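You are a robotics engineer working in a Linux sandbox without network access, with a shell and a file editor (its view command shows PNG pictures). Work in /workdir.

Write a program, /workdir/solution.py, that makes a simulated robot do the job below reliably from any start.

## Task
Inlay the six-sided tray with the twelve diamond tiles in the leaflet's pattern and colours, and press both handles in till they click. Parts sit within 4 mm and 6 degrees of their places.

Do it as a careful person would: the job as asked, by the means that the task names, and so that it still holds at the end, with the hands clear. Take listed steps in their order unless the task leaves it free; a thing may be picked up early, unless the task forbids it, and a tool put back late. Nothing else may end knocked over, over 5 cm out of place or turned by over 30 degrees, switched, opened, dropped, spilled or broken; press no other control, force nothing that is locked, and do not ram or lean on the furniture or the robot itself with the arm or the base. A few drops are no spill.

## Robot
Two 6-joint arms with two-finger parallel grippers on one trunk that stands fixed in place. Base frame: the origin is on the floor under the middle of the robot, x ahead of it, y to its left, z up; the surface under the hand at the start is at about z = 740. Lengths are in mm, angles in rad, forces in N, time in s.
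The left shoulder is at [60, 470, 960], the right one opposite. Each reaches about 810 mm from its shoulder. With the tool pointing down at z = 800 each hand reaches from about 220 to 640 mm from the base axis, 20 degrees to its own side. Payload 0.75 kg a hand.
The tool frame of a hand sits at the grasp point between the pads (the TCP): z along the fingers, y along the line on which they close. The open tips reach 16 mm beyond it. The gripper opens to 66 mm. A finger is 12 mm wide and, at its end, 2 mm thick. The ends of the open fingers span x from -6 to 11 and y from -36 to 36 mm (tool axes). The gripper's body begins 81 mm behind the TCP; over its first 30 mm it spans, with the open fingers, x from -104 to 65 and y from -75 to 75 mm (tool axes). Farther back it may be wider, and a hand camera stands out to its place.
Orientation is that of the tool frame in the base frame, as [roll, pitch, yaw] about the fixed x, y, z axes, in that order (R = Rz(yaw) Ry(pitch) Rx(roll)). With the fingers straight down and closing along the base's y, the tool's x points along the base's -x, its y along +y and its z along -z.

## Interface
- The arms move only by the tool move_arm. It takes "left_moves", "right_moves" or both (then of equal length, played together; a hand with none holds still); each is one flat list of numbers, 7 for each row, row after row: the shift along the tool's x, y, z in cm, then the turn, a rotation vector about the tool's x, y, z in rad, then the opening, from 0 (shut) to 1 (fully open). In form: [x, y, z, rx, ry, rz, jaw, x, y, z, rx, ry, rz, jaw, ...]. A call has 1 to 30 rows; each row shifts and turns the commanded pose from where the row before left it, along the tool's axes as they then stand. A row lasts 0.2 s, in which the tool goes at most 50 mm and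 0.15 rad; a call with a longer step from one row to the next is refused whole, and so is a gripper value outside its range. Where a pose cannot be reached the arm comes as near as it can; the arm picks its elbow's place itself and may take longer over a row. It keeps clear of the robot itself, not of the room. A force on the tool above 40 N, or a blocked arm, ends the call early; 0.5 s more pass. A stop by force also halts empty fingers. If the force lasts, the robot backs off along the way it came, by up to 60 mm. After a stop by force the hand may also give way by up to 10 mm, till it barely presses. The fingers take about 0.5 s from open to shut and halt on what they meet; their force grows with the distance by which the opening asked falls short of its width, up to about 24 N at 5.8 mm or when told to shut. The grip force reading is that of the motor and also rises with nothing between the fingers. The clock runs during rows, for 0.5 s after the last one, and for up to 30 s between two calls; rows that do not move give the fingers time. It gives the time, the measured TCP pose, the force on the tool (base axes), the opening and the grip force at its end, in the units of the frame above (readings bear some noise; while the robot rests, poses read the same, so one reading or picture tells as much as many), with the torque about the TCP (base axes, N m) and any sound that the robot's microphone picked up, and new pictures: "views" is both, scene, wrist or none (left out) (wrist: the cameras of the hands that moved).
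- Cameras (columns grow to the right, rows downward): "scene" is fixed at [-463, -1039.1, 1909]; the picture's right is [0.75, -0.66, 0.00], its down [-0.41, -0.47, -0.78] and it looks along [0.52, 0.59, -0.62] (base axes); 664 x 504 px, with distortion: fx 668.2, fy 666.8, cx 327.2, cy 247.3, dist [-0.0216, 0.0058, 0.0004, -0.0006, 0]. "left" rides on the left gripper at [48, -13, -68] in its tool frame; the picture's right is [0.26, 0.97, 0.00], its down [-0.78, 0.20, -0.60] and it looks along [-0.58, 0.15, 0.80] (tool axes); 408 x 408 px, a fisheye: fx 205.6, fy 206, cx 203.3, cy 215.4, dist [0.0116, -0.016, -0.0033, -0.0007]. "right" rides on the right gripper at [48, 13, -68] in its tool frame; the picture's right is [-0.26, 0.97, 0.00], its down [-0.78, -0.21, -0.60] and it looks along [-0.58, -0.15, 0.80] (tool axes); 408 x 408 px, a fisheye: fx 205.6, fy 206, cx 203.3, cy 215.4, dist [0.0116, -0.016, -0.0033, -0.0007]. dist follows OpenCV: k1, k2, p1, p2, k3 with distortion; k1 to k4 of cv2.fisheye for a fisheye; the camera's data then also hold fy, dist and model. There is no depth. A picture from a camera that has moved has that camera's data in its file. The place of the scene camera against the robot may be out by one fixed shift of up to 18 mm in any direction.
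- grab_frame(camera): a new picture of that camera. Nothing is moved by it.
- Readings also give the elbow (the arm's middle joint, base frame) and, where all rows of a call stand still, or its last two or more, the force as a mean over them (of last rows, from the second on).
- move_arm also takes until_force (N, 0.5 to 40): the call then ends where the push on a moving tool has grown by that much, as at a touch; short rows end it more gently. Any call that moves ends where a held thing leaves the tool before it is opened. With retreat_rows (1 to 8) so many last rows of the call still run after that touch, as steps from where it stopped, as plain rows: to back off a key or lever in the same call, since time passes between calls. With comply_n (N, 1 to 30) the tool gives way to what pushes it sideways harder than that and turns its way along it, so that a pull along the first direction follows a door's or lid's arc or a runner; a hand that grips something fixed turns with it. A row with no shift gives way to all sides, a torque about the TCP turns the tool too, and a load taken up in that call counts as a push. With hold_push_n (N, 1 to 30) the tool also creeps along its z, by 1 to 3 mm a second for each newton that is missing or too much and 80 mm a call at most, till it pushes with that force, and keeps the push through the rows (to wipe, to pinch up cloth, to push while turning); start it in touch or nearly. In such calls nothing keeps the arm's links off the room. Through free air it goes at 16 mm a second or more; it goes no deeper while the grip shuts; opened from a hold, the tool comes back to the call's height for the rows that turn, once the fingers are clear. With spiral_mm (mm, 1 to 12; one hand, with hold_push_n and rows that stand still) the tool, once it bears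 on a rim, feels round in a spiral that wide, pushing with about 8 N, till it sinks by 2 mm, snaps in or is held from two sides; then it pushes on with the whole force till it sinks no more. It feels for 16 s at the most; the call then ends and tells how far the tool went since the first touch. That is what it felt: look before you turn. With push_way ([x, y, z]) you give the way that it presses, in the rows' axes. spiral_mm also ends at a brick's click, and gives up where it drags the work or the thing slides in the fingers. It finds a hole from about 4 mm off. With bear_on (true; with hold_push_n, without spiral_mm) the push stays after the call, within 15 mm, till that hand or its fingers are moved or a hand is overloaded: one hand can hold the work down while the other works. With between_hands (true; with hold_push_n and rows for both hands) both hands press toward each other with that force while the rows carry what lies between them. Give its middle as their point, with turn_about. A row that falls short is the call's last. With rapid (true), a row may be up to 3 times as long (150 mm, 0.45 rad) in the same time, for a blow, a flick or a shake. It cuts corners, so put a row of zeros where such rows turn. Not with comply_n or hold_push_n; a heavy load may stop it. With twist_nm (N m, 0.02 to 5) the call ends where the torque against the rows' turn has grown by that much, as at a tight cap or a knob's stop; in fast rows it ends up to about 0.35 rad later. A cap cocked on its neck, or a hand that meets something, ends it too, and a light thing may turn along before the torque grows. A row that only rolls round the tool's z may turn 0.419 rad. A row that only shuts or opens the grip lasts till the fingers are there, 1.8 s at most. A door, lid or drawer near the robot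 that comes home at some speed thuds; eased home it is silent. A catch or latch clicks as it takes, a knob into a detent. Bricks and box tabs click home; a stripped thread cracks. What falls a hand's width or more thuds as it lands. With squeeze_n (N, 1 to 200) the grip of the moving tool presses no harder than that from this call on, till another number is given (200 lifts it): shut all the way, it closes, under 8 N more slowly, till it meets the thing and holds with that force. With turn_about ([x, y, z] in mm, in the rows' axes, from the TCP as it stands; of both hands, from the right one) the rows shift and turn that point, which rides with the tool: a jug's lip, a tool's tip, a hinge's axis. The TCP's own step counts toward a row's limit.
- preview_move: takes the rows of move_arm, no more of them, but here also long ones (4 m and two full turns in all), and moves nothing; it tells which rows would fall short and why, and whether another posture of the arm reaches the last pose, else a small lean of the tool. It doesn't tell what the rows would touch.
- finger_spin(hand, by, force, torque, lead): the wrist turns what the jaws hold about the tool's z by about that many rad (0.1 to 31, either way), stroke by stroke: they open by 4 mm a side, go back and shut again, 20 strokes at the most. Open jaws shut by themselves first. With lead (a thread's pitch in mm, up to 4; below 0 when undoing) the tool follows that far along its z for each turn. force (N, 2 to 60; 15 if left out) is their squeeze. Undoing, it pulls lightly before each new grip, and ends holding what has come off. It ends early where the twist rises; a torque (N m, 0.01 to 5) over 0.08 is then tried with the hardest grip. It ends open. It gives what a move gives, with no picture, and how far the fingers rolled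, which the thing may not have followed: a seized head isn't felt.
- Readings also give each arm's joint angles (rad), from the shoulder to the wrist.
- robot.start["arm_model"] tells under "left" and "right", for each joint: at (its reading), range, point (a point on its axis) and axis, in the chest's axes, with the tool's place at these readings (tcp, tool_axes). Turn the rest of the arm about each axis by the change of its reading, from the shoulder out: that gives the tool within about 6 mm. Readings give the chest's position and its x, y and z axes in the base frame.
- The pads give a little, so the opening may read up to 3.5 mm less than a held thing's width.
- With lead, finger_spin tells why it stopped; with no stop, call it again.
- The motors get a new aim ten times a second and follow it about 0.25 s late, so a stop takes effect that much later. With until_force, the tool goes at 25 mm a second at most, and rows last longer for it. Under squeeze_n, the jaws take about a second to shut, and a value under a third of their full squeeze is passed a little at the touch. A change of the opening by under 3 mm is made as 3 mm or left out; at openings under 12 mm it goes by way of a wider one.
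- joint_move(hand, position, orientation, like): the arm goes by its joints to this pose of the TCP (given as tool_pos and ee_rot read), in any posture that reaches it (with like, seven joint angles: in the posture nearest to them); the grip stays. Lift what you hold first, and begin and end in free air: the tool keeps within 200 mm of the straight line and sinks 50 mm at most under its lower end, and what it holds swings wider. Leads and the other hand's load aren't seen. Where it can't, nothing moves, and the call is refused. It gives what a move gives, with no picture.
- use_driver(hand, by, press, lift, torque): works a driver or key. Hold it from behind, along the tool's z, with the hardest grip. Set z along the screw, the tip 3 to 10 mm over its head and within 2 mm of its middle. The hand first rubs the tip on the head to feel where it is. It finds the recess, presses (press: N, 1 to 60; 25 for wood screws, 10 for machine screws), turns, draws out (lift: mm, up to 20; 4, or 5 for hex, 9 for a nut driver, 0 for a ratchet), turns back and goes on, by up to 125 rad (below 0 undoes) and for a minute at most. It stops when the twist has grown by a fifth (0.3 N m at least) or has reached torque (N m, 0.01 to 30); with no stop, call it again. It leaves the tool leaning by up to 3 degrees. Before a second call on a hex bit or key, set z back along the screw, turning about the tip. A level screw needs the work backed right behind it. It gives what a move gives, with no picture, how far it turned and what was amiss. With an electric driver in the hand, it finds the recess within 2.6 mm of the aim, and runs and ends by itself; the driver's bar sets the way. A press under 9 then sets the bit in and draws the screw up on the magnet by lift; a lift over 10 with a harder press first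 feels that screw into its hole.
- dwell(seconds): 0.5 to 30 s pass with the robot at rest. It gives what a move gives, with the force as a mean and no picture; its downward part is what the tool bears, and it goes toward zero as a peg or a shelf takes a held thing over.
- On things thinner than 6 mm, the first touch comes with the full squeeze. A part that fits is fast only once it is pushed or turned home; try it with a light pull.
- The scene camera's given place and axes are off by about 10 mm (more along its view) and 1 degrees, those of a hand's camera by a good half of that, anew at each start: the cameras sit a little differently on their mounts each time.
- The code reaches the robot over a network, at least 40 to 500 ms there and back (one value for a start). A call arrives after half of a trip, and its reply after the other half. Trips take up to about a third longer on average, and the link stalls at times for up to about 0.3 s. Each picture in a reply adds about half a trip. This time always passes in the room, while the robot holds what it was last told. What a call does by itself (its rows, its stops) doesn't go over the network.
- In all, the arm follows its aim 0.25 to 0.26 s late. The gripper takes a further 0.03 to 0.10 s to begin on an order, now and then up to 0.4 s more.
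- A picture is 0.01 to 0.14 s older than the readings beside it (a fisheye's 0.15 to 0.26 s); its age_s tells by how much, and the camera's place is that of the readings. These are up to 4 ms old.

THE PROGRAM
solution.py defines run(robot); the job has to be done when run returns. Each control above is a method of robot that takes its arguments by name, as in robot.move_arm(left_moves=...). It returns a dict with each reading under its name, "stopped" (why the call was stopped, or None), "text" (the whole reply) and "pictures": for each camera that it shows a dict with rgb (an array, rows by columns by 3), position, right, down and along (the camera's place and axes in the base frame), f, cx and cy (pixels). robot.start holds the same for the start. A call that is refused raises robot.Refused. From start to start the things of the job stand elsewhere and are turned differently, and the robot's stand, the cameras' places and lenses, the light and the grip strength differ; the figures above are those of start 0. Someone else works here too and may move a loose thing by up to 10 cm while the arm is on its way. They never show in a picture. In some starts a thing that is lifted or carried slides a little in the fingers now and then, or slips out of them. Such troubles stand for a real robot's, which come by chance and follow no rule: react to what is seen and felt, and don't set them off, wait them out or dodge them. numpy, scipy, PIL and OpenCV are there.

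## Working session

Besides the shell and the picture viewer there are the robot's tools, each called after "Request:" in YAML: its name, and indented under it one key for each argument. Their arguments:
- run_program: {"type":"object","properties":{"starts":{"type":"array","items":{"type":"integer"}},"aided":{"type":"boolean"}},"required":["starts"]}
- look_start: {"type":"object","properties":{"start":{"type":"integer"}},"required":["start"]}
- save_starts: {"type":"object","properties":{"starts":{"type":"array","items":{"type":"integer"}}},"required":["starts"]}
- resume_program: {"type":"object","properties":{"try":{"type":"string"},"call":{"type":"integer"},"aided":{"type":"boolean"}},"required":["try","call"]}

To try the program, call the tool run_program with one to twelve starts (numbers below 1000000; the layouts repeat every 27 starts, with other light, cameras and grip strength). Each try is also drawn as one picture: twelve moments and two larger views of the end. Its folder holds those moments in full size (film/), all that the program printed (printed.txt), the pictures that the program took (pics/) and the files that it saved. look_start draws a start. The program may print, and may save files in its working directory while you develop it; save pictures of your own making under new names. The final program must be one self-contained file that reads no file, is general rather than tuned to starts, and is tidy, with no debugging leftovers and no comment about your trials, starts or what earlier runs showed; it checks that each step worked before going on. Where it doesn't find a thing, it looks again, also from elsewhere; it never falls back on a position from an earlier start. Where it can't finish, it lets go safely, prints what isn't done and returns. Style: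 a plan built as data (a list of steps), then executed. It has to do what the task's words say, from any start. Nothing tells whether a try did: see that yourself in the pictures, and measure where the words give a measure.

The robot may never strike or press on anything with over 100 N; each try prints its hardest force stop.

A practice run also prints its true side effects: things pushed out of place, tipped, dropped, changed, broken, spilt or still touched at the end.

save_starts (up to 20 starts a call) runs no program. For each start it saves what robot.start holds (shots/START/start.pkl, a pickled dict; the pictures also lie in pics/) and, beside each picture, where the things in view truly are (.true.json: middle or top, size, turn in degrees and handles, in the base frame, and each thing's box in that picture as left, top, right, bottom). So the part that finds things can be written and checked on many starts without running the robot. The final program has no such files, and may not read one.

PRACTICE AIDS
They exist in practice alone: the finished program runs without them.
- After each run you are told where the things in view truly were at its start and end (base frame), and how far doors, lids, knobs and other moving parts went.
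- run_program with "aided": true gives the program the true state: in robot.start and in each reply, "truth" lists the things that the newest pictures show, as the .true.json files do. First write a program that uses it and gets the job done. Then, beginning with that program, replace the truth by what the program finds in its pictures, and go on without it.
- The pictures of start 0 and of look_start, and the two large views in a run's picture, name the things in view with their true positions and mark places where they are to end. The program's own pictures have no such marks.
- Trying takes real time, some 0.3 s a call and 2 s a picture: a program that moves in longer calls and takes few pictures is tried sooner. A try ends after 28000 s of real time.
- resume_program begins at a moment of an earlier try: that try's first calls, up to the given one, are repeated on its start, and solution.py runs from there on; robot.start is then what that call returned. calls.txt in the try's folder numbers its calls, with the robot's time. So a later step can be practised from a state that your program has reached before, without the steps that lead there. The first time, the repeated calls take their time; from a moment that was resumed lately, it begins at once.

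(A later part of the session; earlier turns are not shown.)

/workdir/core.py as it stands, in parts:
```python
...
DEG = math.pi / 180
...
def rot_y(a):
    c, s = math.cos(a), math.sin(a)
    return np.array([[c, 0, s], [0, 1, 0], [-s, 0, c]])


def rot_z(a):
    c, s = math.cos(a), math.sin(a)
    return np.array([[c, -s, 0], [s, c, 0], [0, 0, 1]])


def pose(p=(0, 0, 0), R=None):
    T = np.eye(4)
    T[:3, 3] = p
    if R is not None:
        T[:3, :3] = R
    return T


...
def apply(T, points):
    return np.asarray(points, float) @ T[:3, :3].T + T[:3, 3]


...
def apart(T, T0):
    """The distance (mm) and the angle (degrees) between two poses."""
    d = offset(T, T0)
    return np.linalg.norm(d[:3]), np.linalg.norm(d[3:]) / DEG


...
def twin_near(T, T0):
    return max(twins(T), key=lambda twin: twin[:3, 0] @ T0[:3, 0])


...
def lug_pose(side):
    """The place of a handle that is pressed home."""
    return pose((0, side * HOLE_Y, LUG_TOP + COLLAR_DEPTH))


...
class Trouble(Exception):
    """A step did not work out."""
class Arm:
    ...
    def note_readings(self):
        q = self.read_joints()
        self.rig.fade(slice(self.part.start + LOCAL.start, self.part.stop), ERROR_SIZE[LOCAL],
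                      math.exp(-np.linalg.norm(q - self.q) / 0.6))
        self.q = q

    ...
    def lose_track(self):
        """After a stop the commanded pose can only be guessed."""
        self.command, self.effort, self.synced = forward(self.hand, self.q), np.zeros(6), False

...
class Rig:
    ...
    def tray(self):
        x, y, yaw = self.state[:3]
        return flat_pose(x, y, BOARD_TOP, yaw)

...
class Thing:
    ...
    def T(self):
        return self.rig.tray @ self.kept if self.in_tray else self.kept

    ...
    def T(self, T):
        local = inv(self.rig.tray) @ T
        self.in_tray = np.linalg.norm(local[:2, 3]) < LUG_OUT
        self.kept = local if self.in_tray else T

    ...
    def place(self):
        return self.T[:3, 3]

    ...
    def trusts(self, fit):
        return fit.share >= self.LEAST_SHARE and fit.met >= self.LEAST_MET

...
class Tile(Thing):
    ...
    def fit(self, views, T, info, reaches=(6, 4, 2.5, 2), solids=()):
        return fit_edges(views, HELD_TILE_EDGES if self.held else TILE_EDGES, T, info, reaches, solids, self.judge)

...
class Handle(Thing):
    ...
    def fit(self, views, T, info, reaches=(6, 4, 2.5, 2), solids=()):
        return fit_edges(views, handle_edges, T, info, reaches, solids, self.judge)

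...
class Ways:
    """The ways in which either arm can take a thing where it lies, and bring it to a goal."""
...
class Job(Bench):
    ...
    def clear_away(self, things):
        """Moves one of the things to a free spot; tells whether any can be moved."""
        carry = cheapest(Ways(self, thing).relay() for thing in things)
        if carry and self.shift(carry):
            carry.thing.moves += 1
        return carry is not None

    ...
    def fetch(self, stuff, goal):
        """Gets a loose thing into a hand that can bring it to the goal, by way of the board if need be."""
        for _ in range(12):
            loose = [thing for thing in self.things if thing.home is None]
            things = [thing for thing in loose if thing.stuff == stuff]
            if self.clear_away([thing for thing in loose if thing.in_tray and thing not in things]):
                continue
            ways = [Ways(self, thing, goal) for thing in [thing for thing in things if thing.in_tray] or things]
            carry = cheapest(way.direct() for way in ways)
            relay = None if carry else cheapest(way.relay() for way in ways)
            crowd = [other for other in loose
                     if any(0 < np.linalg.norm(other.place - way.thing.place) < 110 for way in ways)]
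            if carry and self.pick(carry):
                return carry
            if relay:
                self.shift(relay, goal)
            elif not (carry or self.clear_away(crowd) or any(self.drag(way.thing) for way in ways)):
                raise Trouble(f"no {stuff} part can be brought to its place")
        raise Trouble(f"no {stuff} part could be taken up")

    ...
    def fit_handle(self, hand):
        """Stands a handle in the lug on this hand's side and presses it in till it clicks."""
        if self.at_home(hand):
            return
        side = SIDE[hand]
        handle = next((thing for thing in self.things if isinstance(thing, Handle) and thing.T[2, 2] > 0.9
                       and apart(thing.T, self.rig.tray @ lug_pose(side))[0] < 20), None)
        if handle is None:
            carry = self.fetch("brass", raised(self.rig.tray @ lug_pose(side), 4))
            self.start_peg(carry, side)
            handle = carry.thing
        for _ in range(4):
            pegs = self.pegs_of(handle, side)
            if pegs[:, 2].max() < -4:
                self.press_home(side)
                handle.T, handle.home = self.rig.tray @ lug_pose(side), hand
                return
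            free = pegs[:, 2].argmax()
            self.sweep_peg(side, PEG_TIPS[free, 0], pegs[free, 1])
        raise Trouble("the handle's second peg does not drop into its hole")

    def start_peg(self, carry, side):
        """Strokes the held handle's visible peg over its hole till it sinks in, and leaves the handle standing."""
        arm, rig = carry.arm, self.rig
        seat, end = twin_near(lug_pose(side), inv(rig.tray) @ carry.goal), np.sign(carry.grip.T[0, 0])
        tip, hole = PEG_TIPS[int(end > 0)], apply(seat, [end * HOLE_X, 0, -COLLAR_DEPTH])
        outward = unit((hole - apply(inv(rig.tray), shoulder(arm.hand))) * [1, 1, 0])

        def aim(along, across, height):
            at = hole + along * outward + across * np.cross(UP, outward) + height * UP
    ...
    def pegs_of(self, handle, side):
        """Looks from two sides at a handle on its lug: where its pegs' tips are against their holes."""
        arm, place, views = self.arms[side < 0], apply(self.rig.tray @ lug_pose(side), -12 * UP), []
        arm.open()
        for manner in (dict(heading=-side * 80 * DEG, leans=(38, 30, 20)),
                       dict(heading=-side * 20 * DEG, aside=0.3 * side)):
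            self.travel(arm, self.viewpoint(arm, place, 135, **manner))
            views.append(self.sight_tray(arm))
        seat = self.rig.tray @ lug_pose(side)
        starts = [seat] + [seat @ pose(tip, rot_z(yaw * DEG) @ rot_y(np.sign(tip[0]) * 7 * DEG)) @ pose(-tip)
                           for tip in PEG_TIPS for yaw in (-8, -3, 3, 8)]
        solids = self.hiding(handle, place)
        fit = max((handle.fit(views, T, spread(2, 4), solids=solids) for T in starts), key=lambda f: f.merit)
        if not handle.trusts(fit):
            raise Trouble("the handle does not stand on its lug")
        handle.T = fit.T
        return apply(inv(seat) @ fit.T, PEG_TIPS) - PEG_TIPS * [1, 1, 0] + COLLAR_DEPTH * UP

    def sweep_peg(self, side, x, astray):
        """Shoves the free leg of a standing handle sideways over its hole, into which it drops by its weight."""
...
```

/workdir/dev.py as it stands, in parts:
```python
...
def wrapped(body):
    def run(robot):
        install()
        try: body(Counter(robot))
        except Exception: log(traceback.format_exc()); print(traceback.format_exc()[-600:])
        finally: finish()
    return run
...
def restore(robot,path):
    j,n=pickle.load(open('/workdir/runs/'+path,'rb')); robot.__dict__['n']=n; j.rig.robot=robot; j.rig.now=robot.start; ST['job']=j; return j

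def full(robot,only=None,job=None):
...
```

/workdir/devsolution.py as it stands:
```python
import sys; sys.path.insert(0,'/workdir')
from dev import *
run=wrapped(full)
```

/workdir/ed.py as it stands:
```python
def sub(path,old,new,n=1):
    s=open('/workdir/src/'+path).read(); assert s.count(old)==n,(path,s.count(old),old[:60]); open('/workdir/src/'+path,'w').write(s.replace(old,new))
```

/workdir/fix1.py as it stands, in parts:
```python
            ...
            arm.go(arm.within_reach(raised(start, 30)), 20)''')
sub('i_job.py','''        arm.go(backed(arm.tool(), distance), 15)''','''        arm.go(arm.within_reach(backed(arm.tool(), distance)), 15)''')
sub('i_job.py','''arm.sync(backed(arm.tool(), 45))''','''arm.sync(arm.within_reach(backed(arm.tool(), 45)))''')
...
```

```bash
cd /workdir; f(){ awk -v a=$2 -v b=$3 '$1>=a && $1<=b' runs/036_start$1/log.txt | cut -c1-165 | grep -v -E 'tray view|refind view[0-9]+ (blue|green|cream)|> lay_tile|clear_away'; }; f 112 1175 1228; echo ...; f 112 1556 1680 | grep -v ' go ' | head -30; cat m1.py; python m1.py 036_start112:135,136,137,138,186,188
```

```text
1175     go L (327.3,-69.1,770.9 y102.8 t24.0) miss [-0.7  1.6 -4.2] [ 0.1  0.2 -0. ] F [-2.4, 0.4, 5.6]
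1177    < set_jaw L 0 = 11.70 
1180   < pick  = True 
1180  < fetch  = <1.32 brass(332.7,-70.6,761.2 y-73.4 t88.4) L w12/24 c0.37 tool-tilt24 ->(480.2,156.6,809.2 y0.8 t0.0)> 
1180  > start_peg  <1.32 brass(332.7,-70.6,761.2 y-73.4 t88.4) L w12/24 c0.37 tool-tilt24 ->(480.2,156.6,809.2 y0.8 t0.0)> 1.00
1189    grip view132 shift(tool) [-0.5  0.8 -0.4] turn [-0.4  0.8 -0. ] (100, 118) 1 (100, 118) w 11.7
1192    go L (474.0,170.6,843.4 y-168.9 t71.2) miss [0.9 0.2 2.5] [-0.2 -0.2  0.1] F [0.9, 0.9, 0.4]
1194    grip view133 shift(tool) [0.  0.1 0.1] turn [-0.5  0.   0.1] (97, 118) 1 (97, 118) w 11.7
1194 PEGS 133 [[-3.3, 1.5, 19.0], [-3.5, 1.5, 23.5]]
1195    go L (474.0,170.8,833.4 y-168.8 t71.7) miss [-0.4  0.8  0.1] [-0.2  0.1  0.2] F [-1.3, -0.7, 0.1]
1196    grip view134 shift(tool) [-0. -0. -0.] turn [ 0.2  0.  -0.1] (102, 118) 1 (102, 118) w 11.7
1196 PEGS 134 [[-1.0, 0.5, 12.0], [-1.2, 0.3, 17.2]]
1198    go L (473.6,171.1,828.4 y-168.8 t71.5) miss [ 0.8  0.1 -0.4] [0.1 0.3 0.2] F [0.3, -1.2, 1.0]
1200    go L (473.6,171.1,824.4 y-168.8 t71.5) miss [0.2 0.3 0.5] [ 0.  -0.   0.1] F [-0.7, 0.8, 0.5]
1204    go L (477.1,168.2,815.4 y-168.8 t71.5) miss [ 0.8  3.3 -3.5] [0.6 0.1 0.4] F [-1.8, -1.5, 2.2]
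1205    grip view135 shift(tool) [ 0.1 -0.2 -0.3] turn [-4.6  4.2  0.5] (101, 118) 1 (101, 118) w 11.8
1205 PEGS 135 [[-0.3, 0.8, -1.1], [-0.6, -4.4, 1.7]]
1207    go L (476.6,164.8,824.8 y-169.2 t72.1) miss [-0.5  0.2 -1.1] [-0.1  0.3  0. ] F [2.3, -0.3, -3.7]
1210    go L (473.4,170.1,826.0 y-164.6 t76.7) miss [-0.9 -1.9  1.6] [-0.4 -0.3 -0.2] F [0.9, -0.5, -0.8]
1212    go L (473.4,170.1,822.0 y-164.6 t76.7) miss [-1.  -1.2 -2.1] [-0.3  0.  -0.1] F [-2.3, 0.7, 0.5]
1217    go L (476.9,167.3,813.0 y-164.6 t76.7) miss [ 1.5  0.1 -1.3] [0.1 0.  0.2] F [-5.8, 3.6, 3.0]
1218    grip view136 shift(tool) [-0.1  0.4  0.2] turn [-1.2  1.2  1. ] (81, 110) 48 (86, 112) w 11.8
1218 PEGS 136 [[0.1, 0.1, -5.2], [-0.1, -1.8, 0.3]]
1223    go L (475.0,168.6,811.1 y-163.2 t78.0) miss [-0.7  0.1 -3.1] [0.1 0.3 0.4] F [-1.9, 3.4, 8.4]
1224   < set_jaw L 20.80 = 21.00 
1228    go L (464.3,206.2,867.8 y-163.1 t78.5) miss [-0.3  0.3 -3.7] [0.2 0.6 0. ] F [1.3, -1.1, -2.4]
1228  > pegs_of  brass(478.3,156.6,811.8 y0.3 t4.3) 1.00
...
1556   < pick  = True 
1556  < fetch  = <0.38 brass(482.1,166.8,803.3 y20.1 t2.7) L w12/24 c0.00 tool-tilt38 ->(481.3,156.4,809.2 y0.3 t0.0)> [1.3s]
1556  > start_peg  <0.38 brass(482.1,166.8,803.3 y20.1 t2.7) L w12/24 c0.00 tool-tilt38 ->(481.3,156.4,809.2 y0.3 t0.0)> 1.00
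1559    grip view189 shift(tool) [-0.4 -0.5 -1.3] turn [-0.7  1.5  0.4] (61, 91) 95 (65, 96) w 11.4
1565    grip view190 shift(tool) [-0.6 -0.3 -0.1] turn [-0.3  0.9 -0.6] (58, 91) 95 (59, 92) w 11.4
1565 PEGS 190 [[-3.3, 2.4, 22.0], [-3.4, 2.4, 25.5]]
1570    grip view191 shift(tool) [ 0.  -0.  -0.2] turn [-1.2  0.5  0.1] (60, 93) 95 (61, 95) w 11.4
1570 PEGS 191 [[-1.7, 2.5, 12.8], [-1.8, 2.0, 16.9]]
1582    grip view192 shift(tool) [ 0.   0.  -1.2] turn [-4.3  6.5  0.5] (65, 92) 95 (65, 93) w 10.9
1582 PEGS 192 [[-0.8, 2.7, 1.4], [-0.9, -2.4, 0.5]]
1599    grip view193 shift(tool) [ 0.1 -0.1 -2.2] turn [ 1.3  3.4 -0.1] (60, 89) 95 (62, 91) w 10.9
1599 PEGS 193 [[0.4, -0.1, -2.2], [0.3, -3.4, 0.3]]
1614    grip view194 shift(tool) [-0.9  0.7 -0.7] turn [-6.4  5.9  1. ] (36, 90) 95 (64, 92) w 9.8
1614 PEGS 194 [[-0.6, 4.2, 0.3], [-0.8, -0.6, -0.4]]
1631    grip view195 shift(tool) [-0.2 -0.4 -0.9] turn [-1.6  0.9  0.7] (53, 88) 95 (56, 89) w 9.8
1631 PEGS 195 [[0.1, 0.8, -5.1], [-0.0, -0.2, -1.1]]
1641   < set_jaw L 18.80 = 18.80 
1645  > pegs_of  brass(478.6,156.3,808.8 y0.4 t3.8) 1.00
1662  < pegs_of  = [[0.1, -0.1, -8.5], [0.1, -0.7, -7.7]] 
1662  > press_home  1.00
1672   < set_jaw L 0 = 0.00 
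from show import *
ims=[]
for a in sys.argv[1:]:
    run,ns=a.split(':'); V=loadv(run)
    for n in ns.split(','): ims.append(pic(V[int(n)],1.6)[20:420,130:540])
mosaic(ims,min(4,len(ims)))
```

View /workdir/v/m.png

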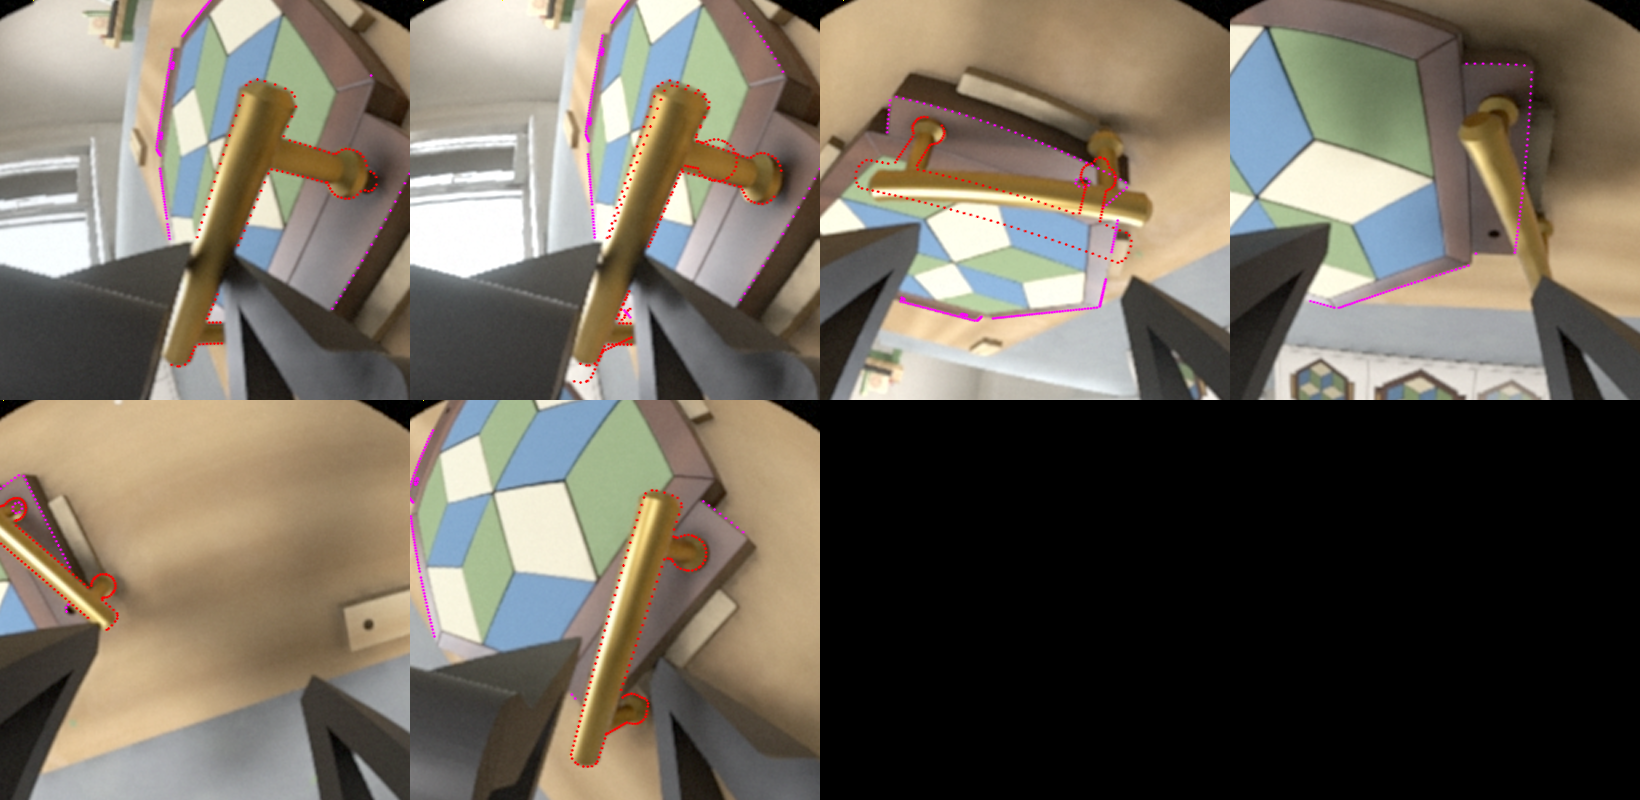

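```bash
cd /workdir; f(){ awk -v a=$2 -v b=$3 '$1>=a && $1<=b' runs/036_start$1/log.txt | cut -c1-150 | grep -v -E 'tray view|refind view[0-9]+ (blue|green|cream)|> lay_tile|clear_away|spot_tray|find_tray|locate|study'; }; f 117 975 1025 | grep -v ' go '; echo ...; f 117 1110 1172 | grep -v ' go '; echo ...; f 117 1365 1397; echo; f 104 1020 1049
```

```text
977     refind view123 brass(617.3,309.7,762.0 y2.5 t89.3) True (159, 201) [ 0.2 -0.7 -1.4] [ 1.5 -0.1 -0.5]
980     refind view124 brass(616.7,309.3,762.8 y3.1 t89.8) True (128, 163) [-0.5 -0.5  0.8] [-1.   0.9  0.7]
984    < set_jaw L 16.00 = 15.50 
987    < set_jaw L 0 = 11.90 
990   < pick  = True 
990  < fetch  = <1.00 brass(616.7,309.3,762.8 y3.1 t89.8) L w12/24 c0.17 tool-tilt22 ->(489.5,201.8,809.2 y0.4 t0.0)> 
990  > start_peg  <1.00 brass(616.7,309.3,762.8 y3.1 t89.8) L w12/24 c0.17 tool-tilt22 ->(489.5,201.8,809.2 y0.4 t0.0)> 1.00
1000    grip view125 shift(tool) [ 0.2 -0.2 -0.6] turn [-1.2 -1.2  0.5] (87, 124) 95 (87, 126) w 11.9
1006    grip view126 shift(tool) [-0.  0. -0.] turn [ 0.2  0.1 -0.1] (81, 129) 95 (89, 130) w 11.9
1006 PEGS 126 [[-2.0, 1.9, 20.7], [-2.1, 1.4, 25.3]]
1010    grip view127 shift(tool) [-0.1  0.2 -0.9] turn [-1.1 -0.8 -0.9] (76, 131) 95 (83, 131) w 11.9
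1010 PEGS 127 [[-5.7, 2.4, 11.4], [-5.8, 2.8, 14.6]]
1021    grip view128 shift(tool) [ 0.4 -0.1  2.1] turn [-6.6  6.6  0.9] (78, 135) 95 (87, 131) w 11.9
1021 PEGS 128 [[-1.1, 0.2, -0.6], [-1.6, -7.7, 0.9]]
1025  ! start_peg Trouble('the handle has turned too far in the fingers')
1025 ! fit_handle Trouble('the handle has turned too far in the fingers')
1025 > empty_hands 
...
1116 > fit_handle  left
1116  > fetch 
1116   > pick  <0.63 brass(369.0,335.7,763.2 y119.4 t88.4) L w12/24 c0.05 tool-tilt18 ->(488.5,201.7,809.2 y0.5 t0.0)>
1122     refind view141 brass(368.0,335.1,762.6 y119.3 t89.0) True (167, 206) [-1.  -0.6 -0.6] [-0.7  0.3 -0.1]
1125     refind view142 brass(368.7,335.2,762.3 y118.9 t89.1) True (114, 156) [ 0.7  0.1 -0.2] [ 0.9  0.6 -0.4]
1129    < set_jaw L 16.00 = 15.80 
1132    < set_jaw L 0 = 11.90 
1135   < pick  = True 
1135  < fetch  = <0.63 brass(368.7,335.2,762.3 y118.9 t89.1) L w12/24 c0.05 tool-tilt19 ->(488.5,201.7,809.2 y0.5 t0.0)> 
1135  > start_peg  <0.63 brass(368.7,335.2,762.3 y118.9 t89.1) L w12/24 c0.05 tool-tilt19 ->(488.5,201.7,809.2 y0.5 t0.0)> 1.00
1147    grip view143 shift(tool) [ 0.1 -0.3  1.2] turn [ 2.3 -1.7 -0.8] (98, 129) 1 (98, 129) w 11.9
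1150    grip view144 shift(tool) [-0.1  0.1  0.1] turn [0.6 0.  0.2] (105, 129) 1 (105, 129) w 11.9
1150 PEGS 144 [[-3.1, 2.5, 25.9], [-3.3, 2.2, 21.0]]
1152    grip view145 shift(tool) [0.1 0.1 0.6] turn [ 1.7 -1.1  0.1] (105, 128) 1 (105, 128) w 11.9
1152 PEGS 145 [[-0.4, 2.2, 17.4], [-0.6, 1.2, 12.6]]
1161    grip view146 shift(tool) [-0.1  0.2 -0.4] turn [6.2 3.9 0.4] (85, 127) 95 (95, 131) w 11.9
1161 PEGS 146 [[1.3, -2.6, 2.5], [1.1, 1.2, -0.8]]
1165  ! start_peg Trouble('the handle has turned too far in the fingers')
1165 ! fit_handle Trouble('the handle has turned too far in the fingers')
1165 > empty_hands 
1167  > put_down  L
1167   < relay  = <0.11 brass(491.5,197.0,814.9 y3.5 t6.4) L w12/20.9 c0.00 tool-tilt75 ->(447.2,336.5,761.2 y30.5 t88.5)> 
1170 STOP stopped in row 9 (left hand): the held thing left the tool; the commanded pose is now the measured one
1170  ! put_down Trouble('a move was stopped: stopped in row 9 (left hand): the held thing left the tool; the commanded pose is now the measured one')
1170 ! empty_hands Trouble('a move was stopped: stopped in row 9 (left hand): the held thing left the tool; the commanded pose is now the measured one
1170 > empty_hands 
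1171  < set_jaw L 9.00 = 10.10 
...
1365    grip view171 shift(tool) [-0.3 -0.2 -0.6] turn [ 0.3  0.3 -0.2] (100, 119) 1 (100, 119) w 11.9
1365   > put_down  R (490.5,-47.9,809.2 y0.4 t0.0)
1365    < relay  = <0.89 brass(638.2,-309.4,795.3 y50.6 t88.9) R w12/20.9 c0.00 tool-tilt10 ->(432.2,-303.6,761.2 y165.4 t88.5)> 
1375     go R (434.2,-303.4,772.1 y-15.0 t10.7) miss [-0.3 -0.9 -1.6] [-0.1  0.2 -0.1] F [0.9, 0.5, 4.6]
1377    < set_jaw R 20.90 = 20.90 
1379   > pick  <1.09 brass(432.5,-302.6,762.8 y165.5 t88.7) R w12/24 c0.25 tool-tilt21 ->(490.5,-47.9,809.2 y-179.6 t0.0)>
1382     refind view172 brass(432.6,-301.0,763.2 y165.3 t89.2) True (169, 205) [0.1 1.7 0.4] [ 1.8 -1.4 -0.2]
1386     refind view173 brass(432.3,-301.1,762.6 y165.7 t88.5) True (115, 154) [-0.3 -0.2 -0.6] [ 0.5 -0.9  0.4]
1388     go R (433.5,-294.8,782.0 y-14.3 t18.5) miss [ 0.3 -0.6 -0.8] [ 0.1 -0.1  0. ] F [0.7, 0.7, 1.6]
1389     go R (432.9,-297.2,774.5 y-14.3 t18.5) miss [-0.1 -0.2 -0.6] [ 0.1 -0.  -0. ] F [1.4, 0.3, 0.7]
1391    < set_jaw R 16.00 = 16.20 
1392     go R (432.9,-297.2,772.0 y-14.3 t18.5) miss [-1.5 -0.6 -1.5] [-0.4  0.3  0. ] F [-0.5, -0.2, 3.4]
1394    < set_jaw R 0 = 11.90 
1396 STOP stopped in row 7 (right hand): the held thing left the tool; the commanded pose is now the measured one
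1396   ! pick Trouble('a move was stopped: stopped in row 7 (right hand): the held thing left the tool; the commanded pose is now the measured one')
1396  ! fetch Trouble('a move was stopped: stopped in row 7 (right hand): the held thing left the tool; the commanded pose is now the measured one')
1396 ! fit_handle Trouble('a move was stopped: stopped in row 7 (right hand): the held thing left the tool; the commanded pose is now the measured one
1396 > empty_hands 
1397  < set_jaw L 9.00 = 10.10 

1025   > pick  <1.02 brass(340.1,112.0,762.7 y-74.9 t89.8) R w12/24 c0.17 tool-tilt22 ->(495.6,-156.0,809.2 y179.3 t0.0)>
1036     refind view135 brass(339.3,112.1,761.7 y-74.7 t89.6) True (173, 206) [-0.8  0.2 -1. ] [ 0.6 -0.1  0.2]
1038     refind view136 brass(338.5,111.5,762.7 y-75.2 t89.6) True (123, 156) [-0.8 -0.6  1. ] [-1.1  0.6 -0.5]
1040     go R (333.0,107.3,780.8 y-71.9 t21.5) miss [1.4 0.5 0.5] [-0.1 -0.4  0.1] F [-2.1, -4.3, 1.0]
1042     go R (335.6,108.0,774.6 y-71.9 t21.5) miss [ 0.4  0.1 -0.7] [-0.   0.1 -0.1] F [-2.1, -6.4, 2.9]
1043    < set_jaw R 16.00 = 16.10 
1044     go R (335.6,108.0,770.8 y-71.9 t21.5) miss [ 0.  -3.  -3.8] [-0.8  0.1 -0.2] F [0.3, 0.8, -0.3]
1046    < set_jaw R 0 = 11.80 
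1048 STOP stopped in row 10 (right hand): the held thing left the tool; the commanded pose is now the measured one
1048   ! pick Trouble('a move was stopped: stopped in row 10 (right hand): the held thing left the tool; the commanded pose is now the measured one')
1048  ! fetch Trouble('a move was stopped: stopped in row 10 (right hand): the held thing left the tool; the commanded pose is now the measured one')
1048 ! fit_handle Trouble('a move was stopped: stopped in row 10 (right hand): the held thing left the tool; the commanded pose is now the measured on
1048 > empty_hands 
1049  < set_jaw R 9.00 = 9.90 
```

```bash
cd /workdir; f(){ awk -v a=$2 -v b=$3 '$1>=a && $1<=b' runs/036_start$1/log.txt | cut -c1-130 | grep -v -E 'tray view|set_jaw|> lay_tile|clear_away|spot_tray|find_tray|locate|study'; }; f 119 540 700 | grep -E 'HELD|shove|set_tile|refind' | head -60; echo ...; f 119 700 900 | grep -E 'HELD|shove|set_tile' | head
```

```text
543    refind view74 green(452.5,151.2,775.1 y32.3 t0.1) True (66, 72) [-0.  -0.4  0.1] [ 0.1 -0.   0.4]
562    refind view75 green(451.8,151.7,775.1 y32.1 t0.0) True (67, 72) [-0.7  0.5 -0. ] [-0.  -0.  -0.2]
562  > set_tile  90
575      refind view76 cream(452.7,-273.8,767.2 y87.7 t0.2) True (72, 72) [1.5 0.2 0.2] [ 0.   0.2 -0.1]
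578      refind view77 cream(452.7,-274.0,767.2 y87.7 t0.1) True (72, 72) [-0.  -0.2  0. ] [ 0.  -0.1  0. ]
611      refind view79 cream(336.5,-59.7,767.2 y90.5 t0.7) True (72, 72) [-0.9  1.4  0.3] [ 0.4  0.6 -0.3]
614      refind view80 cream(336.8,-59.8,767.1 y90.7 t0.5) True (71, 72) [ 0.3 -0.2 -0.1] [ 0.  -0.2  0.2]
626 HELD 81 (1.9,48.4,70.3 y89.2 t1.9)
629 HELD 82 (1.9,47.6,47.1 y90.0 t0.6)
634 HELD 83 (2.3,47.2,29.2 y89.8 t1.4)
638 HELD 84 (-2.2,49.2,45.1 y89.9 t0.5)
643 HELD 85 (-0.5,48.6,30.4 y90.2 t2.5)
646 HELD 86 (-0.7,48.3,44.6 y90.0 t0.8)
651 HELD 87 (1.3,48.3,31.4 y89.9 t0.6)
655 HELD 88 (0.3,49.0,46.6 y90.4 t0.3)
660 HELD 89 (1.7,47.6,31.3 y90.1 t0.8)
664 HELD 90 (-0.5,49.0,45.1 y90.2 t0.5)
669 HELD 91 (-0.0,48.8,31.2 y89.9 t0.6)
674 HELD 92 (-1.1,49.5,43.9 y90.3 t0.4)
678 HELD 93 (1.7,47.9,30.9 y90.0 t0.2)
682 HELD 94 (-0.4,49.6,44.9 y90.2 t0.5)
687 HELD 95 (1.6,46.6,31.3 y90.0 t0.6)
691 HELD 96 (1.6,47.5,46.5 y90.0 t0.5)
696 HELD 97 (0.2,49.0,31.0 y90.0 t0.3)
699  ! set_tile Trouble('the tile does not go into its slot')
...
867  > shove  green(462.4,141.6,775.0 y37.8 t0.0) 120
```

```bash
cd /workdir; f(){ awk -v a=$2 -v b=$3 '$1>=a && $1<=b' runs/036_start$1/log.txt | cut -c1-130 | grep -v -E 'tray view|set_jaw|clear_away|spot_tray|find_tray|locate|study'; }; f 119 490 562 | grep -v ' go ' | head -40; echo; f 119 626 665 | grep ' go '; echo ...; f 119 850 900 | grep -v ' go ' | head -30; python m1.py 036_start119:75,84,87,97
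```

```text
494    refind view70 green(536.5,105.9,774.9 y-149.9 t0.1) True (67, 72) [-0.3 -0.2 -0. ] [ 0.1 -0.  -0.2]
513    refind view71 blue(538.5,56.1,775.0 y150.8 t0.0) True (44, 44) [-0.  -0.3  0.1] [-0.  -0.1  0.2]
513    refind view71 blue(535.4,154.2,775.0 y-28.8 t0.0) True (72, 72) [-0.2 -0.4  0.1] [ 0.1  0.  -0.1]
513    refind view71 cream(580.4,82.0,775.0 y-89.0 t0.0) True (51, 51) [ 0.1 -0.2 -0. ] [ 0.  0. -0.]
513    refind view71 green(537.7,105.6,775.0 y-150.2 t0.0) True (62, 72) [ 1.1 -0.2  0.1] [-0.  -0.  -0.3]
513  > shove  blue(535.4,154.2,775.0 y-28.8 t0.0) 60 [0.9, 0.5, 0.0]
518    refind view72 blue(535.6,154.3,775.0 y-28.5 t0.1) True (66, 72) [ 0.1  0.  -0. ] [0.  0.  0.3]
536    refind view73 green(537.8,105.4,775.0 y-150.1 t0.1) True (69, 72) [ 0.1 -0.2  0. ] [-0.  -0.   0.1]
536    refind view73 blue(537.4,154.2,774.9 y-28.9 t0.1) True (70, 72) [ 1.8 -0.1 -0.1] [ 0.   0.  -0.4]
536  > shove  green(452.5,151.6,775.0 y31.9 t0.0) 120 [-0.9, 0.5, 0.0]
543    refind view74 green(452.5,151.2,775.1 y32.3 t0.1) True (66, 72) [-0.  -0.4  0.1] [ 0.1 -0.   0.4]
562    refind view75 green(451.8,151.7,775.1 y32.1 t0.0) True (67, 72) [-0.7  0.5 -0. ] [-0.  -0.  -0.2]
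562  > set_tile  90
562   > fetch 
562    < relay  = <0.75 cream(548.9,-127.0,767.0 y101.3 t0.0) R w48/60 c0.03 tool-tilt10 ->(337.1,-41.8,767.0 y75.7 t0.0)> 
562    < relay  = <0.63 cream(451.2,-274.0,767.0 y87.8 t0.0) R w48/60 c0.00 tool-tilt0 ->(337.3,-61.8,767.0 y90.7 t0.0)> 
562    > pick  <0.63 cream(451.2,-274.0,767.0 y87.8 t0.0) R w48/60 c0.00 tool-tilt0 ->(337.3,-61.8,767.0 y90.7 t0.0)>

628    go L (492.8,131.9,809.9 y121.3 t8.3) miss [-1.9  1.1 -3.3] [ 0.5  0.4 -0.1] F [-2.1, 1.5, 1.0]
631    go L (492.7,131.8,802.0 y121.3 t8.4) miss [1.7 0.2 1.3] [-0.2  0.1  0.1] F [0.7, -1.3, 0.3]
633    go L (492.7,131.8,791.4 y121.3 t8.4) miss [-1.9  1.6 -4.3] [ 0.4  0.3 -0.1] F [-2.8, 1.4, 3.3]
637    go L (492.5,131.8,810.5 y121.7 t7.5) miss [ 1.5 -0.5 -0.3] [-0.2  0.1  0.2] F [-0.1, 0.6, -2.7]
640    go L (492.6,131.7,802.3 y121.5 t7.9) miss [ 0.8  0.  -0.2] [-0.1 -0.   0. ] F [0.6, -0.1, 0.4]
642    go L (492.6,131.7,791.4 y121.5 t7.9) miss [ 0.6  0.1 -4.4] [0.  0.1 0. ] F [-1.3, 1.2, 6.4]
646    go L (492.4,132.3,809.5 y121.3 t10.6) miss [ 0.4  0.6 -0.5] [-0.3 -0.1  0.2] F [3.8, -3.1, -1.7]
648    go L (492.4,132.8,801.4 y121.2 t11.1) miss [ 0.4 -0.2  2.3] [-0.1 -0.2 -0.1] F [1.3, -0.1, 1.2]
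650    go L (492.4,132.8,791.6 y121.2 t11.1) miss [-1.4  1.1 -5.2] [0.2 0.3 0.1] F [0.0, -1.1, 4.6]
654    go L (492.5,132.5,809.4 y121.3 t10.9) miss [-0.2 -0.4 -2.3] [ 0.1  0.2 -0.3] F [0.3, 1.1, -2.5]
657    go L (492.7,132.4,801.2 y121.1 t11.4) miss [-0.2 -0.3 -0.5] [-0.2  0.2  0.2] F [0.2, -0.7, 2.2]
659    go L (492.7,132.4,791.5 y121.1 t11.4) miss [-1.6  1.2 -5. ] [ 0.6  0.3 -0.2] F [-0.2, -0.3, 5.4]
664    go L (492.4,132.6,809.3 y121.2 t11.3) miss [ 0.5 -0.4 -0.5] [-0.1 -0.2 -0.1] F [-0.6, 1.1, -1.6]
...
867 > lay_tile  90
867  > shove  green(462.4,141.6,775.0 y37.8 t0.0) 120
880    refind view124 green(462.1,141.7,775.1 y37.9 t0.1) True (71, 71) [-0.3 -0.1  0.1] [0.1 0.  0. ]
```

View /workdir/v/m.png

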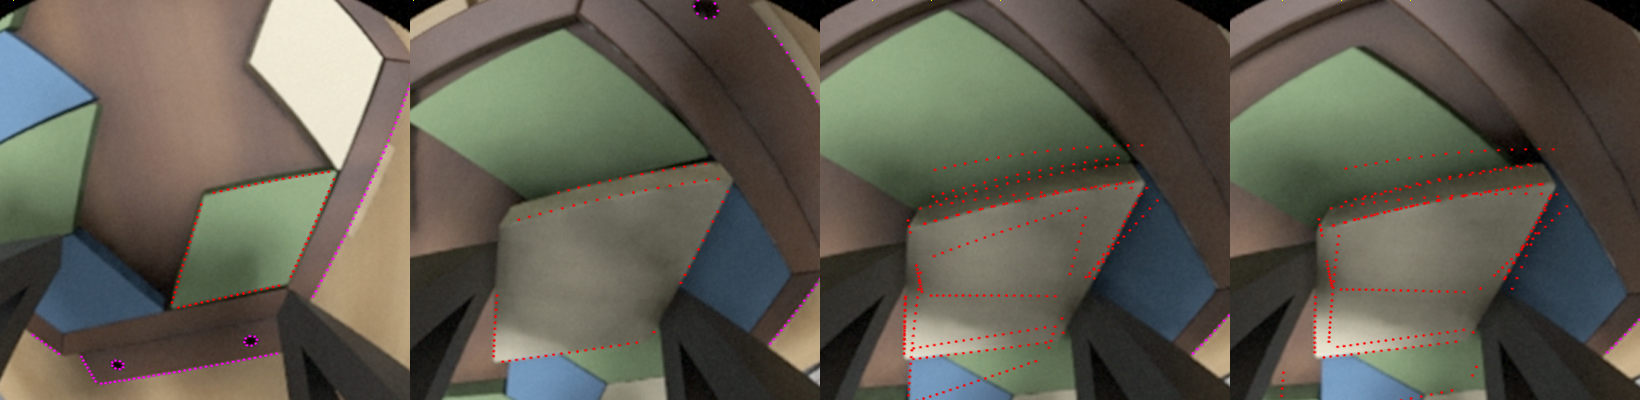

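```bash
cd /workdir; cat runs/034_*/log.txt runs/031_*/log.txt runs/030_*/log.txt 2>/dev/null | awk '/> set_tile/{if(n)print n; n=0} /SINK/{n++} /! set_tile.*does not go/{print "fail"; n=0}' | sort | uniq -c; echo; cat runs/036_*/log.txt | awk '/> set_tile/{if(n)print n; n=0} /HELD/{n++} /! set_tile.*does not go/{print "fail"; n=0}' | sort -n | uniq -c; cat runs/036_*/log.txt | awk '/> start_peg/{if(n)print n; n=0} /PEGS/{n++} /! start_peg/{print "fail" n; n=0}' | sort -n | uniq -c
```

```text
    223 1
     12 2
      3 3
      2 4
      1 7
      1 8

      1 fail
    133 3
      2 4
      7 5
      1 9
      2 fail3
      2 fail4
      1 fail5
     16 3
      6 4
      1 5
      1 6
```

```bash
cd /workdir; cat > fix2.py <<'E'
from ed import sub
sub('i_job.py','''        handle = next((thing for thing in self.things if isinstance(thing, Handle) and thing.T[2, 2] > 0.9
                       and apart(thing.T, self.rig.tray @ lug_pose(side))[0] < 20), None)
''','''        handle = next((thing for thing in self.things if isinstance(thing, Handle) and self.stands(thing, side)), None)
''')
sub('i_job.py','''    def start_peg(self, carry, side):''','''    def stands(self, handle, side):
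        """Whether a handle is upright on a lug, with both its pegs in or near their holes."""
        seat = twin_near(self.rig.tray @ lug_pose(side), handle.T)
        astray = apply(handle.T, PEG_TIPS) - apply(seat, PEG_TIPS)
        return handle.T[2, 2] > 0.9 and np.linalg.norm(astray[:, :2], axis=1).max() < 12

    def start_peg(self, carry, side):''')
sub('i_job.py','''        starts = [seat] + [seat @ pose(tip, rot_z(yaw * DEG) @ rot_y(np.sign(tip[0]) * 7 * DEG)) @ pose(-tip)
                           for tip in PEG_TIPS for yaw in (-8, -3, 3, 8)]''','''        starts = [seat, twin_near(handle.T, seat)]
        starts += [seat @ pose(tip, rot_z(yaw * DEG) @ rot_y(np.sign(tip[0]) * 7 * DEG)) @ pose(-tip)
                   for tip in PEG_TIPS for yaw in (-8, -3, 3, 8)]''')
sub('i_job.py','''        if not handle.trusts(fit):
            raise Trouble("the handle does not stand on its lug")
        handle.T = fit.T
''','''        handle.T = fit.T
        if not (handle.trusts(fit) and self.stands(handle, side)):
            raise Trouble("the handle does not stand on its lug")
''')
sub('i_job.py','''            if self.clear_away([thing for thing in loose if thing.in_tray and thing not in things]):
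                continue
            ways = [Ways(self, thing, goal) for thing in [thing for thing in things if thing.in_tray] or things]
''','''            in_the_way = [thing for thing in loose if thing.in_tray or apart(thing.T, goal)[0] < 45]
            if self.clear_away([thing for thing in in_the_way if thing not in things]):
                continue
            ways = [Ways(self, thing, goal) for thing in [thing for thing in things if thing in in_the_way] or things]
''')
E
python fix2.py && ./build.sh && awk 'length>120' core.py; awk '$2>1220 && $2<1232' runs/036_start112/calls.txt; grep CHECK runs/036_start112/log.txt
cat > solution.py <<'E'
import sys; sys.path.insert(0,'/workdir')
from dev import *
def body(robot):
    j=restore(robot,'036_start112/cp_fit_handleleft.pkl')
    for a in j.arms: a.note_readings(); a.lose_track()
    h=min((t for t in j.things if isinstance(t,Handle)),key=lambda t:t.place[1]); h.T=j.rig.tray@lug_pose(1)
    full(robot,('fit_handle','return_board','stand_clear'),j)
run=wrapped(body)
E
```

```text
524 1222.7 s move_arm
525 1224.0 s move_arm
526 1228.0 s move_arm
123 CHECKPOINT draw_board call 51
690 CHECKPOINT lay_tile30 call 296
1159 CHECKPOINT fit_handleleft call 497
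1685 CHECKPOINT fit_handleright call 686
```

Request:
resume_program:
  try: "036_start112"
  call: 526
  aided: true

```text
start 112: the program ran to its end; ended at 1855 s after 238 calls; force stops 0; side effects: none; picture: runs/037_start112/film.png
truly, at the start (base frame, mm): cream diamond tile middle [450.0, 257.0, 761.0], turned -86.0 degrees; cream diamond tile middle [632.0, -190.0, 761.0], turned 88.0 degrees; cream diamond tile middle [548.0, 377.0, 761.0], turned -88.0 degrees; cream diamond tile middle [548.0, -327.0, 761.0], turned -93.0 degrees; green diamond tile middle [538.0, -207.0, 761.0], turned -95.0 degrees; green diamond tile middle [626.0, 257.0, 761.0], turned -88.0 degrees; green diamond tile middle [636.0, -327.0, 761.0], turned -93.0 degrees; green diamond tile middle [453.0, 416.0, 761.0], turned -98.0 degrees; blue diamond tile middle [636.0, 377.0, 761.0], turned -88.0 degrees; blue diamond tile middle [450.0, -207.0, 761.0], turned -93.0 degrees; blue diamond tile middle [540.0, 245.0, 761.0], turned 85.0 degrees; blue diamond tile middle [448.0, -417.0, 756.0], turned -19.0 degrees; brass handle middle [676.0, 395.0, 770.0], turned 48.0 degrees; brass handle middle [695.0, -459.0, 747.0], turned -87.0 degrees; inlay carrying board middle [575.0, 25.0, 753.0], turned -90.0 degrees; six-sided tray middle [595.0, 25.0, 765.0], turned -90.0 degrees
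truly, at the end (base frame, mm): cream diamond tile middle [680.0, 23.0, 769.0], turned -91.0 degrees; cream diamond tile middle [596.0, -24.0, 769.0], turned 89.0 degrees; cream diamond tile middle [514.0, 25.0, 769.0], turned 89.0 degrees; cream diamond tile middle [597.0, 72.0, 769.0], turned 89.0 degrees; green diamond tile middle [636.0, -50.0, 769.0], turned -151.0 degrees; green diamond tile middle [556.0, 96.0, 769.0], turned -151.0 degrees; green diamond tile middle [555.0, 0.0, 769.0], turned 29.0 degrees; green diamond tile middle [639.0, 47.0, 769.0], turned 29.0 degrees; blue diamond tile middle [556.0, 48.0, 769.0], turned 149.0 degrees; blue diamond tile middle [554.0, -47.0, 769.0], turned -31.0 degrees; blue diamond tile middle [638.0, 97.0, 769.0], turned 149.0 degrees; blue diamond tile middle [638.0, -1.0, 769.0], turned 149.0 degrees; brass handle middle [597.0, -101.0, 789.0], turned -91.0 degrees; brass handle middle [600.0, 148.0, 789.0], turned -91.0 degrees
press the left handle in: the handle does not stand on its lug
press the left handle in: the handle cannot be made out in the fingers
DONE []
```

```bash
cd /workdir; f(){ awk -v a=$2 -v b=$3 '$1>=a && $1<=b' runs/$1/log.txt | cut -c1-150 | grep -v -E 'tray view|refind view[0-9]+ (blue|green|cream)|> lay_tile|clear_away|spot_tray|find_tray|set_jaw| go '; }; f 037_start112 1220 1620 | head -60
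```

```text
1228 CHECKPOINT fit_handleleft call 497
1228 > fit_handle  left
1228  > pegs_of  brass(480.2,156.6,805.2 y0.8 t0.0) 1.00
1243  ! pegs_of Trouble('the handle does not stand on its lug')
1243 ! fit_handle Trouble('the handle does not stand on its lug')
1243 > empty_hands 
1248 > survey 
1282  > study  brass(461.9,31.6,755.0 y0.4 t0.0) [509.9, 179.6, 765.0] [view3 view4 view5 view6 view7 view8]
1296   < locate  = fit(482.8,166.3,804.4 y20.0 t9.6) 56/96 
1296  < study  = True [1.0s]
1296  > study  brass(461.9,31.5,755.0 y0.4 t0.0) [371.9, 434.5, 765.0] [view3 view4 view5 view6 view7 view8]
1307   < locate  = fit(377.8,410.0,762.9 y90.6 t89.9) 158/207 
1307  < study  = True [1.0s]
1307 > review_inlay 
1314 > fit_handle  left
1314  > fetch 
1314   > pick  <0.36 brass(482.8,166.3,804.4 y20.0 t9.6) L w12/24 c0.00 tool-tilt32 ->(481.0,156.4,809.2 y0.4 t0.0)>
1320     refind view14 brass(482.0,166.7,804.1 y19.3 t5.4) True (115, 153) [-0.9  0.4 -0.4] [-3.7 -2.3 -0.4]
1324     refind view15 brass(482.1,166.9,804.1 y19.4 t5.4) True (123, 160) [0.2 0.2 0. ] [ 0.2 -0.2  0.1]
1333   < pick  = True 
1333  < fetch  = <0.36 brass(482.1,166.9,804.1 y19.4 t5.4) L w12/24 c0.00 tool-tilt36 ->(481.0,156.4,809.2 y0.4 t0.0)> 
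1333  > start_peg  <0.36 brass(482.1,166.9,804.1 y19.4 t5.4) L w12/24 c0.00 tool-tilt36 ->(481.0,156.4,809.2 y0.4 t0.0)> 1.00
1336    grip view16 shift(tool) [-0.2  0.4 -1.4] turn [ 1.1 -2.1 -1.1] (65, 88) 95 (65, 90) w 11.2
1342    grip view17 shift(tool) [-0.7  0.  -0.5] turn [-0.1  1.5 -0.2] (57, 89) 95 (59, 96) w 11.2
1342 PEGS 17 [[0.5, 2.0, 24.4], [0.4, 1.1, 28.3]]
1347    grip view18 shift(tool) [0.3 0.1 0.4] turn [-0.4 -0.7  0.1] (63, 89) 95 (64, 92) w 11.2
1347 PEGS 18 [[0.1, 0.6, 11.7], [-0.2, 1.1, 17.7]]
1358    grip view19 shift(tool) [ 0.  -0.1 -2.9] turn [11.4  6.4 -0.4] (54, 70) 1 (54, 70) w 9.6
1358 PEGS 19 [[-1.6, -3.8, 1.6], [-1.7, -8.6, 0.2]]
1372    grip view20 shift(tool) [ 0.2 -0.9 -5.3] turn [1.8 5.  0.5] (47, 73) 95 (50, 70) w 9.4
1372 PEGS 20 [[-2.5, 0.3, 3.2], [-2.5, -3.4, 2.9]]
1386  ! start_peg Trouble('the handle cannot be made out in the fingers')
1386 ! fit_handle Trouble('the handle cannot be made out in the fingers')
1386 > empty_hands 
1390  > put_down  L
1390   < relay  = <1.44 brass(478.7,155.8,817.3 y-2.6 t1.5) L w9/18.3 c0.00 tool-tilt29 ->(340.3,250.7,774.7 y149.5 t69.0)> 
1406   > study  brass(339.5,250.2,779.2 y149.2 t69.2) [339.5, 250.2, 779.2]
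1421    < locate  = fit(340.9,246.0,762.2 y153.9 t87.0) 169/209 
1421   < study  = True 
1427 > survey 
1459  > study  brass(461.8,31.7,755.0 y0.3 t0.0) [308.8, 254.7, 765.0] [view25 view26 view27 view28 view29 view30]
1473   < locate  = fit(377.4,411.4,759.8 y91.2 t88.4) 165/208 
1473  < study  = True [1.1s]
1473  > study  brass(462.0,31.6,755.0 y0.3 t0.0) [309.0, 254.6, 765.0] [view25 view26 view27 view28 view29 view30]
1482   < locate  = fit(341.5,246.2,763.8 y153.9 t89.4) 82/112 
1482  < study  = True [1.0s]
1482 > review_inlay 
1488 > fit_handle  left
1488  > fetch 
1488   > pick  <0.66 brass(341.5,246.1,763.7 y153.9 t89.4) L w12/24 c0.05 tool-tilt19 ->(481.3,156.5,809.2 y0.3 t0.0)>
1495     refind view36 brass(341.7,245.7,762.7 y153.6 t89.8) True (185, 208) [ 0.2 -0.4 -1. ] [ 0.3  1.5 -0.3]
1498     refind view37 brass(342.2,245.8,763.2 y153.3 t88.0) True (126, 155) [0.5 0.1 0.5] [ 2.3  0.6 -0.4]
1510   < pick  = True 
1510  < fetch  = <0.66 brass(342.2,245.8,763.2 y153.3 t88.0) L w12/24 c0.05 tool-tilt18 ->(481.3,156.5,809.2 y0.3 t0.0)> 
1510  > start_peg  <0.66 brass(342.2,245.8,763.2 y153.3 t88.0) L w12/24 c0.05 tool-tilt18 ->(481.3,156.5,809.2 y0.3 t0.0)> 1.00
1522    grip view38 shift(tool) [ 0.1 -0.6  2.1] turn [ 0.7 -1.4 -0.8] (99, 119) 1 (99, 119) w 11.8
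1525    grip view39 shift(tool) [-0.1 -0.1  0.4] turn [ 1.5 -0.3  0.4] (107, 118) 1 (107, 118) w 11.8
1525 PEGS 39 [[-0.3, 2.5, 25.6], [-0.5, 2.1, 21.1]]
1528    grip view40 shift(tool) [0.  0.2 0.5] turn [ 3.  -1.1  0.3] (115, 120) 1 (115, 120) w 11.8
1528 PEGS 40 [[-2.5, 4.3, 16.0], [-2.7, 2.7, 10.7]]
```

```bash
cd /workdir; cp devsolution.py solution.py; cp -r src src_v37
```

```text
(no output)
```

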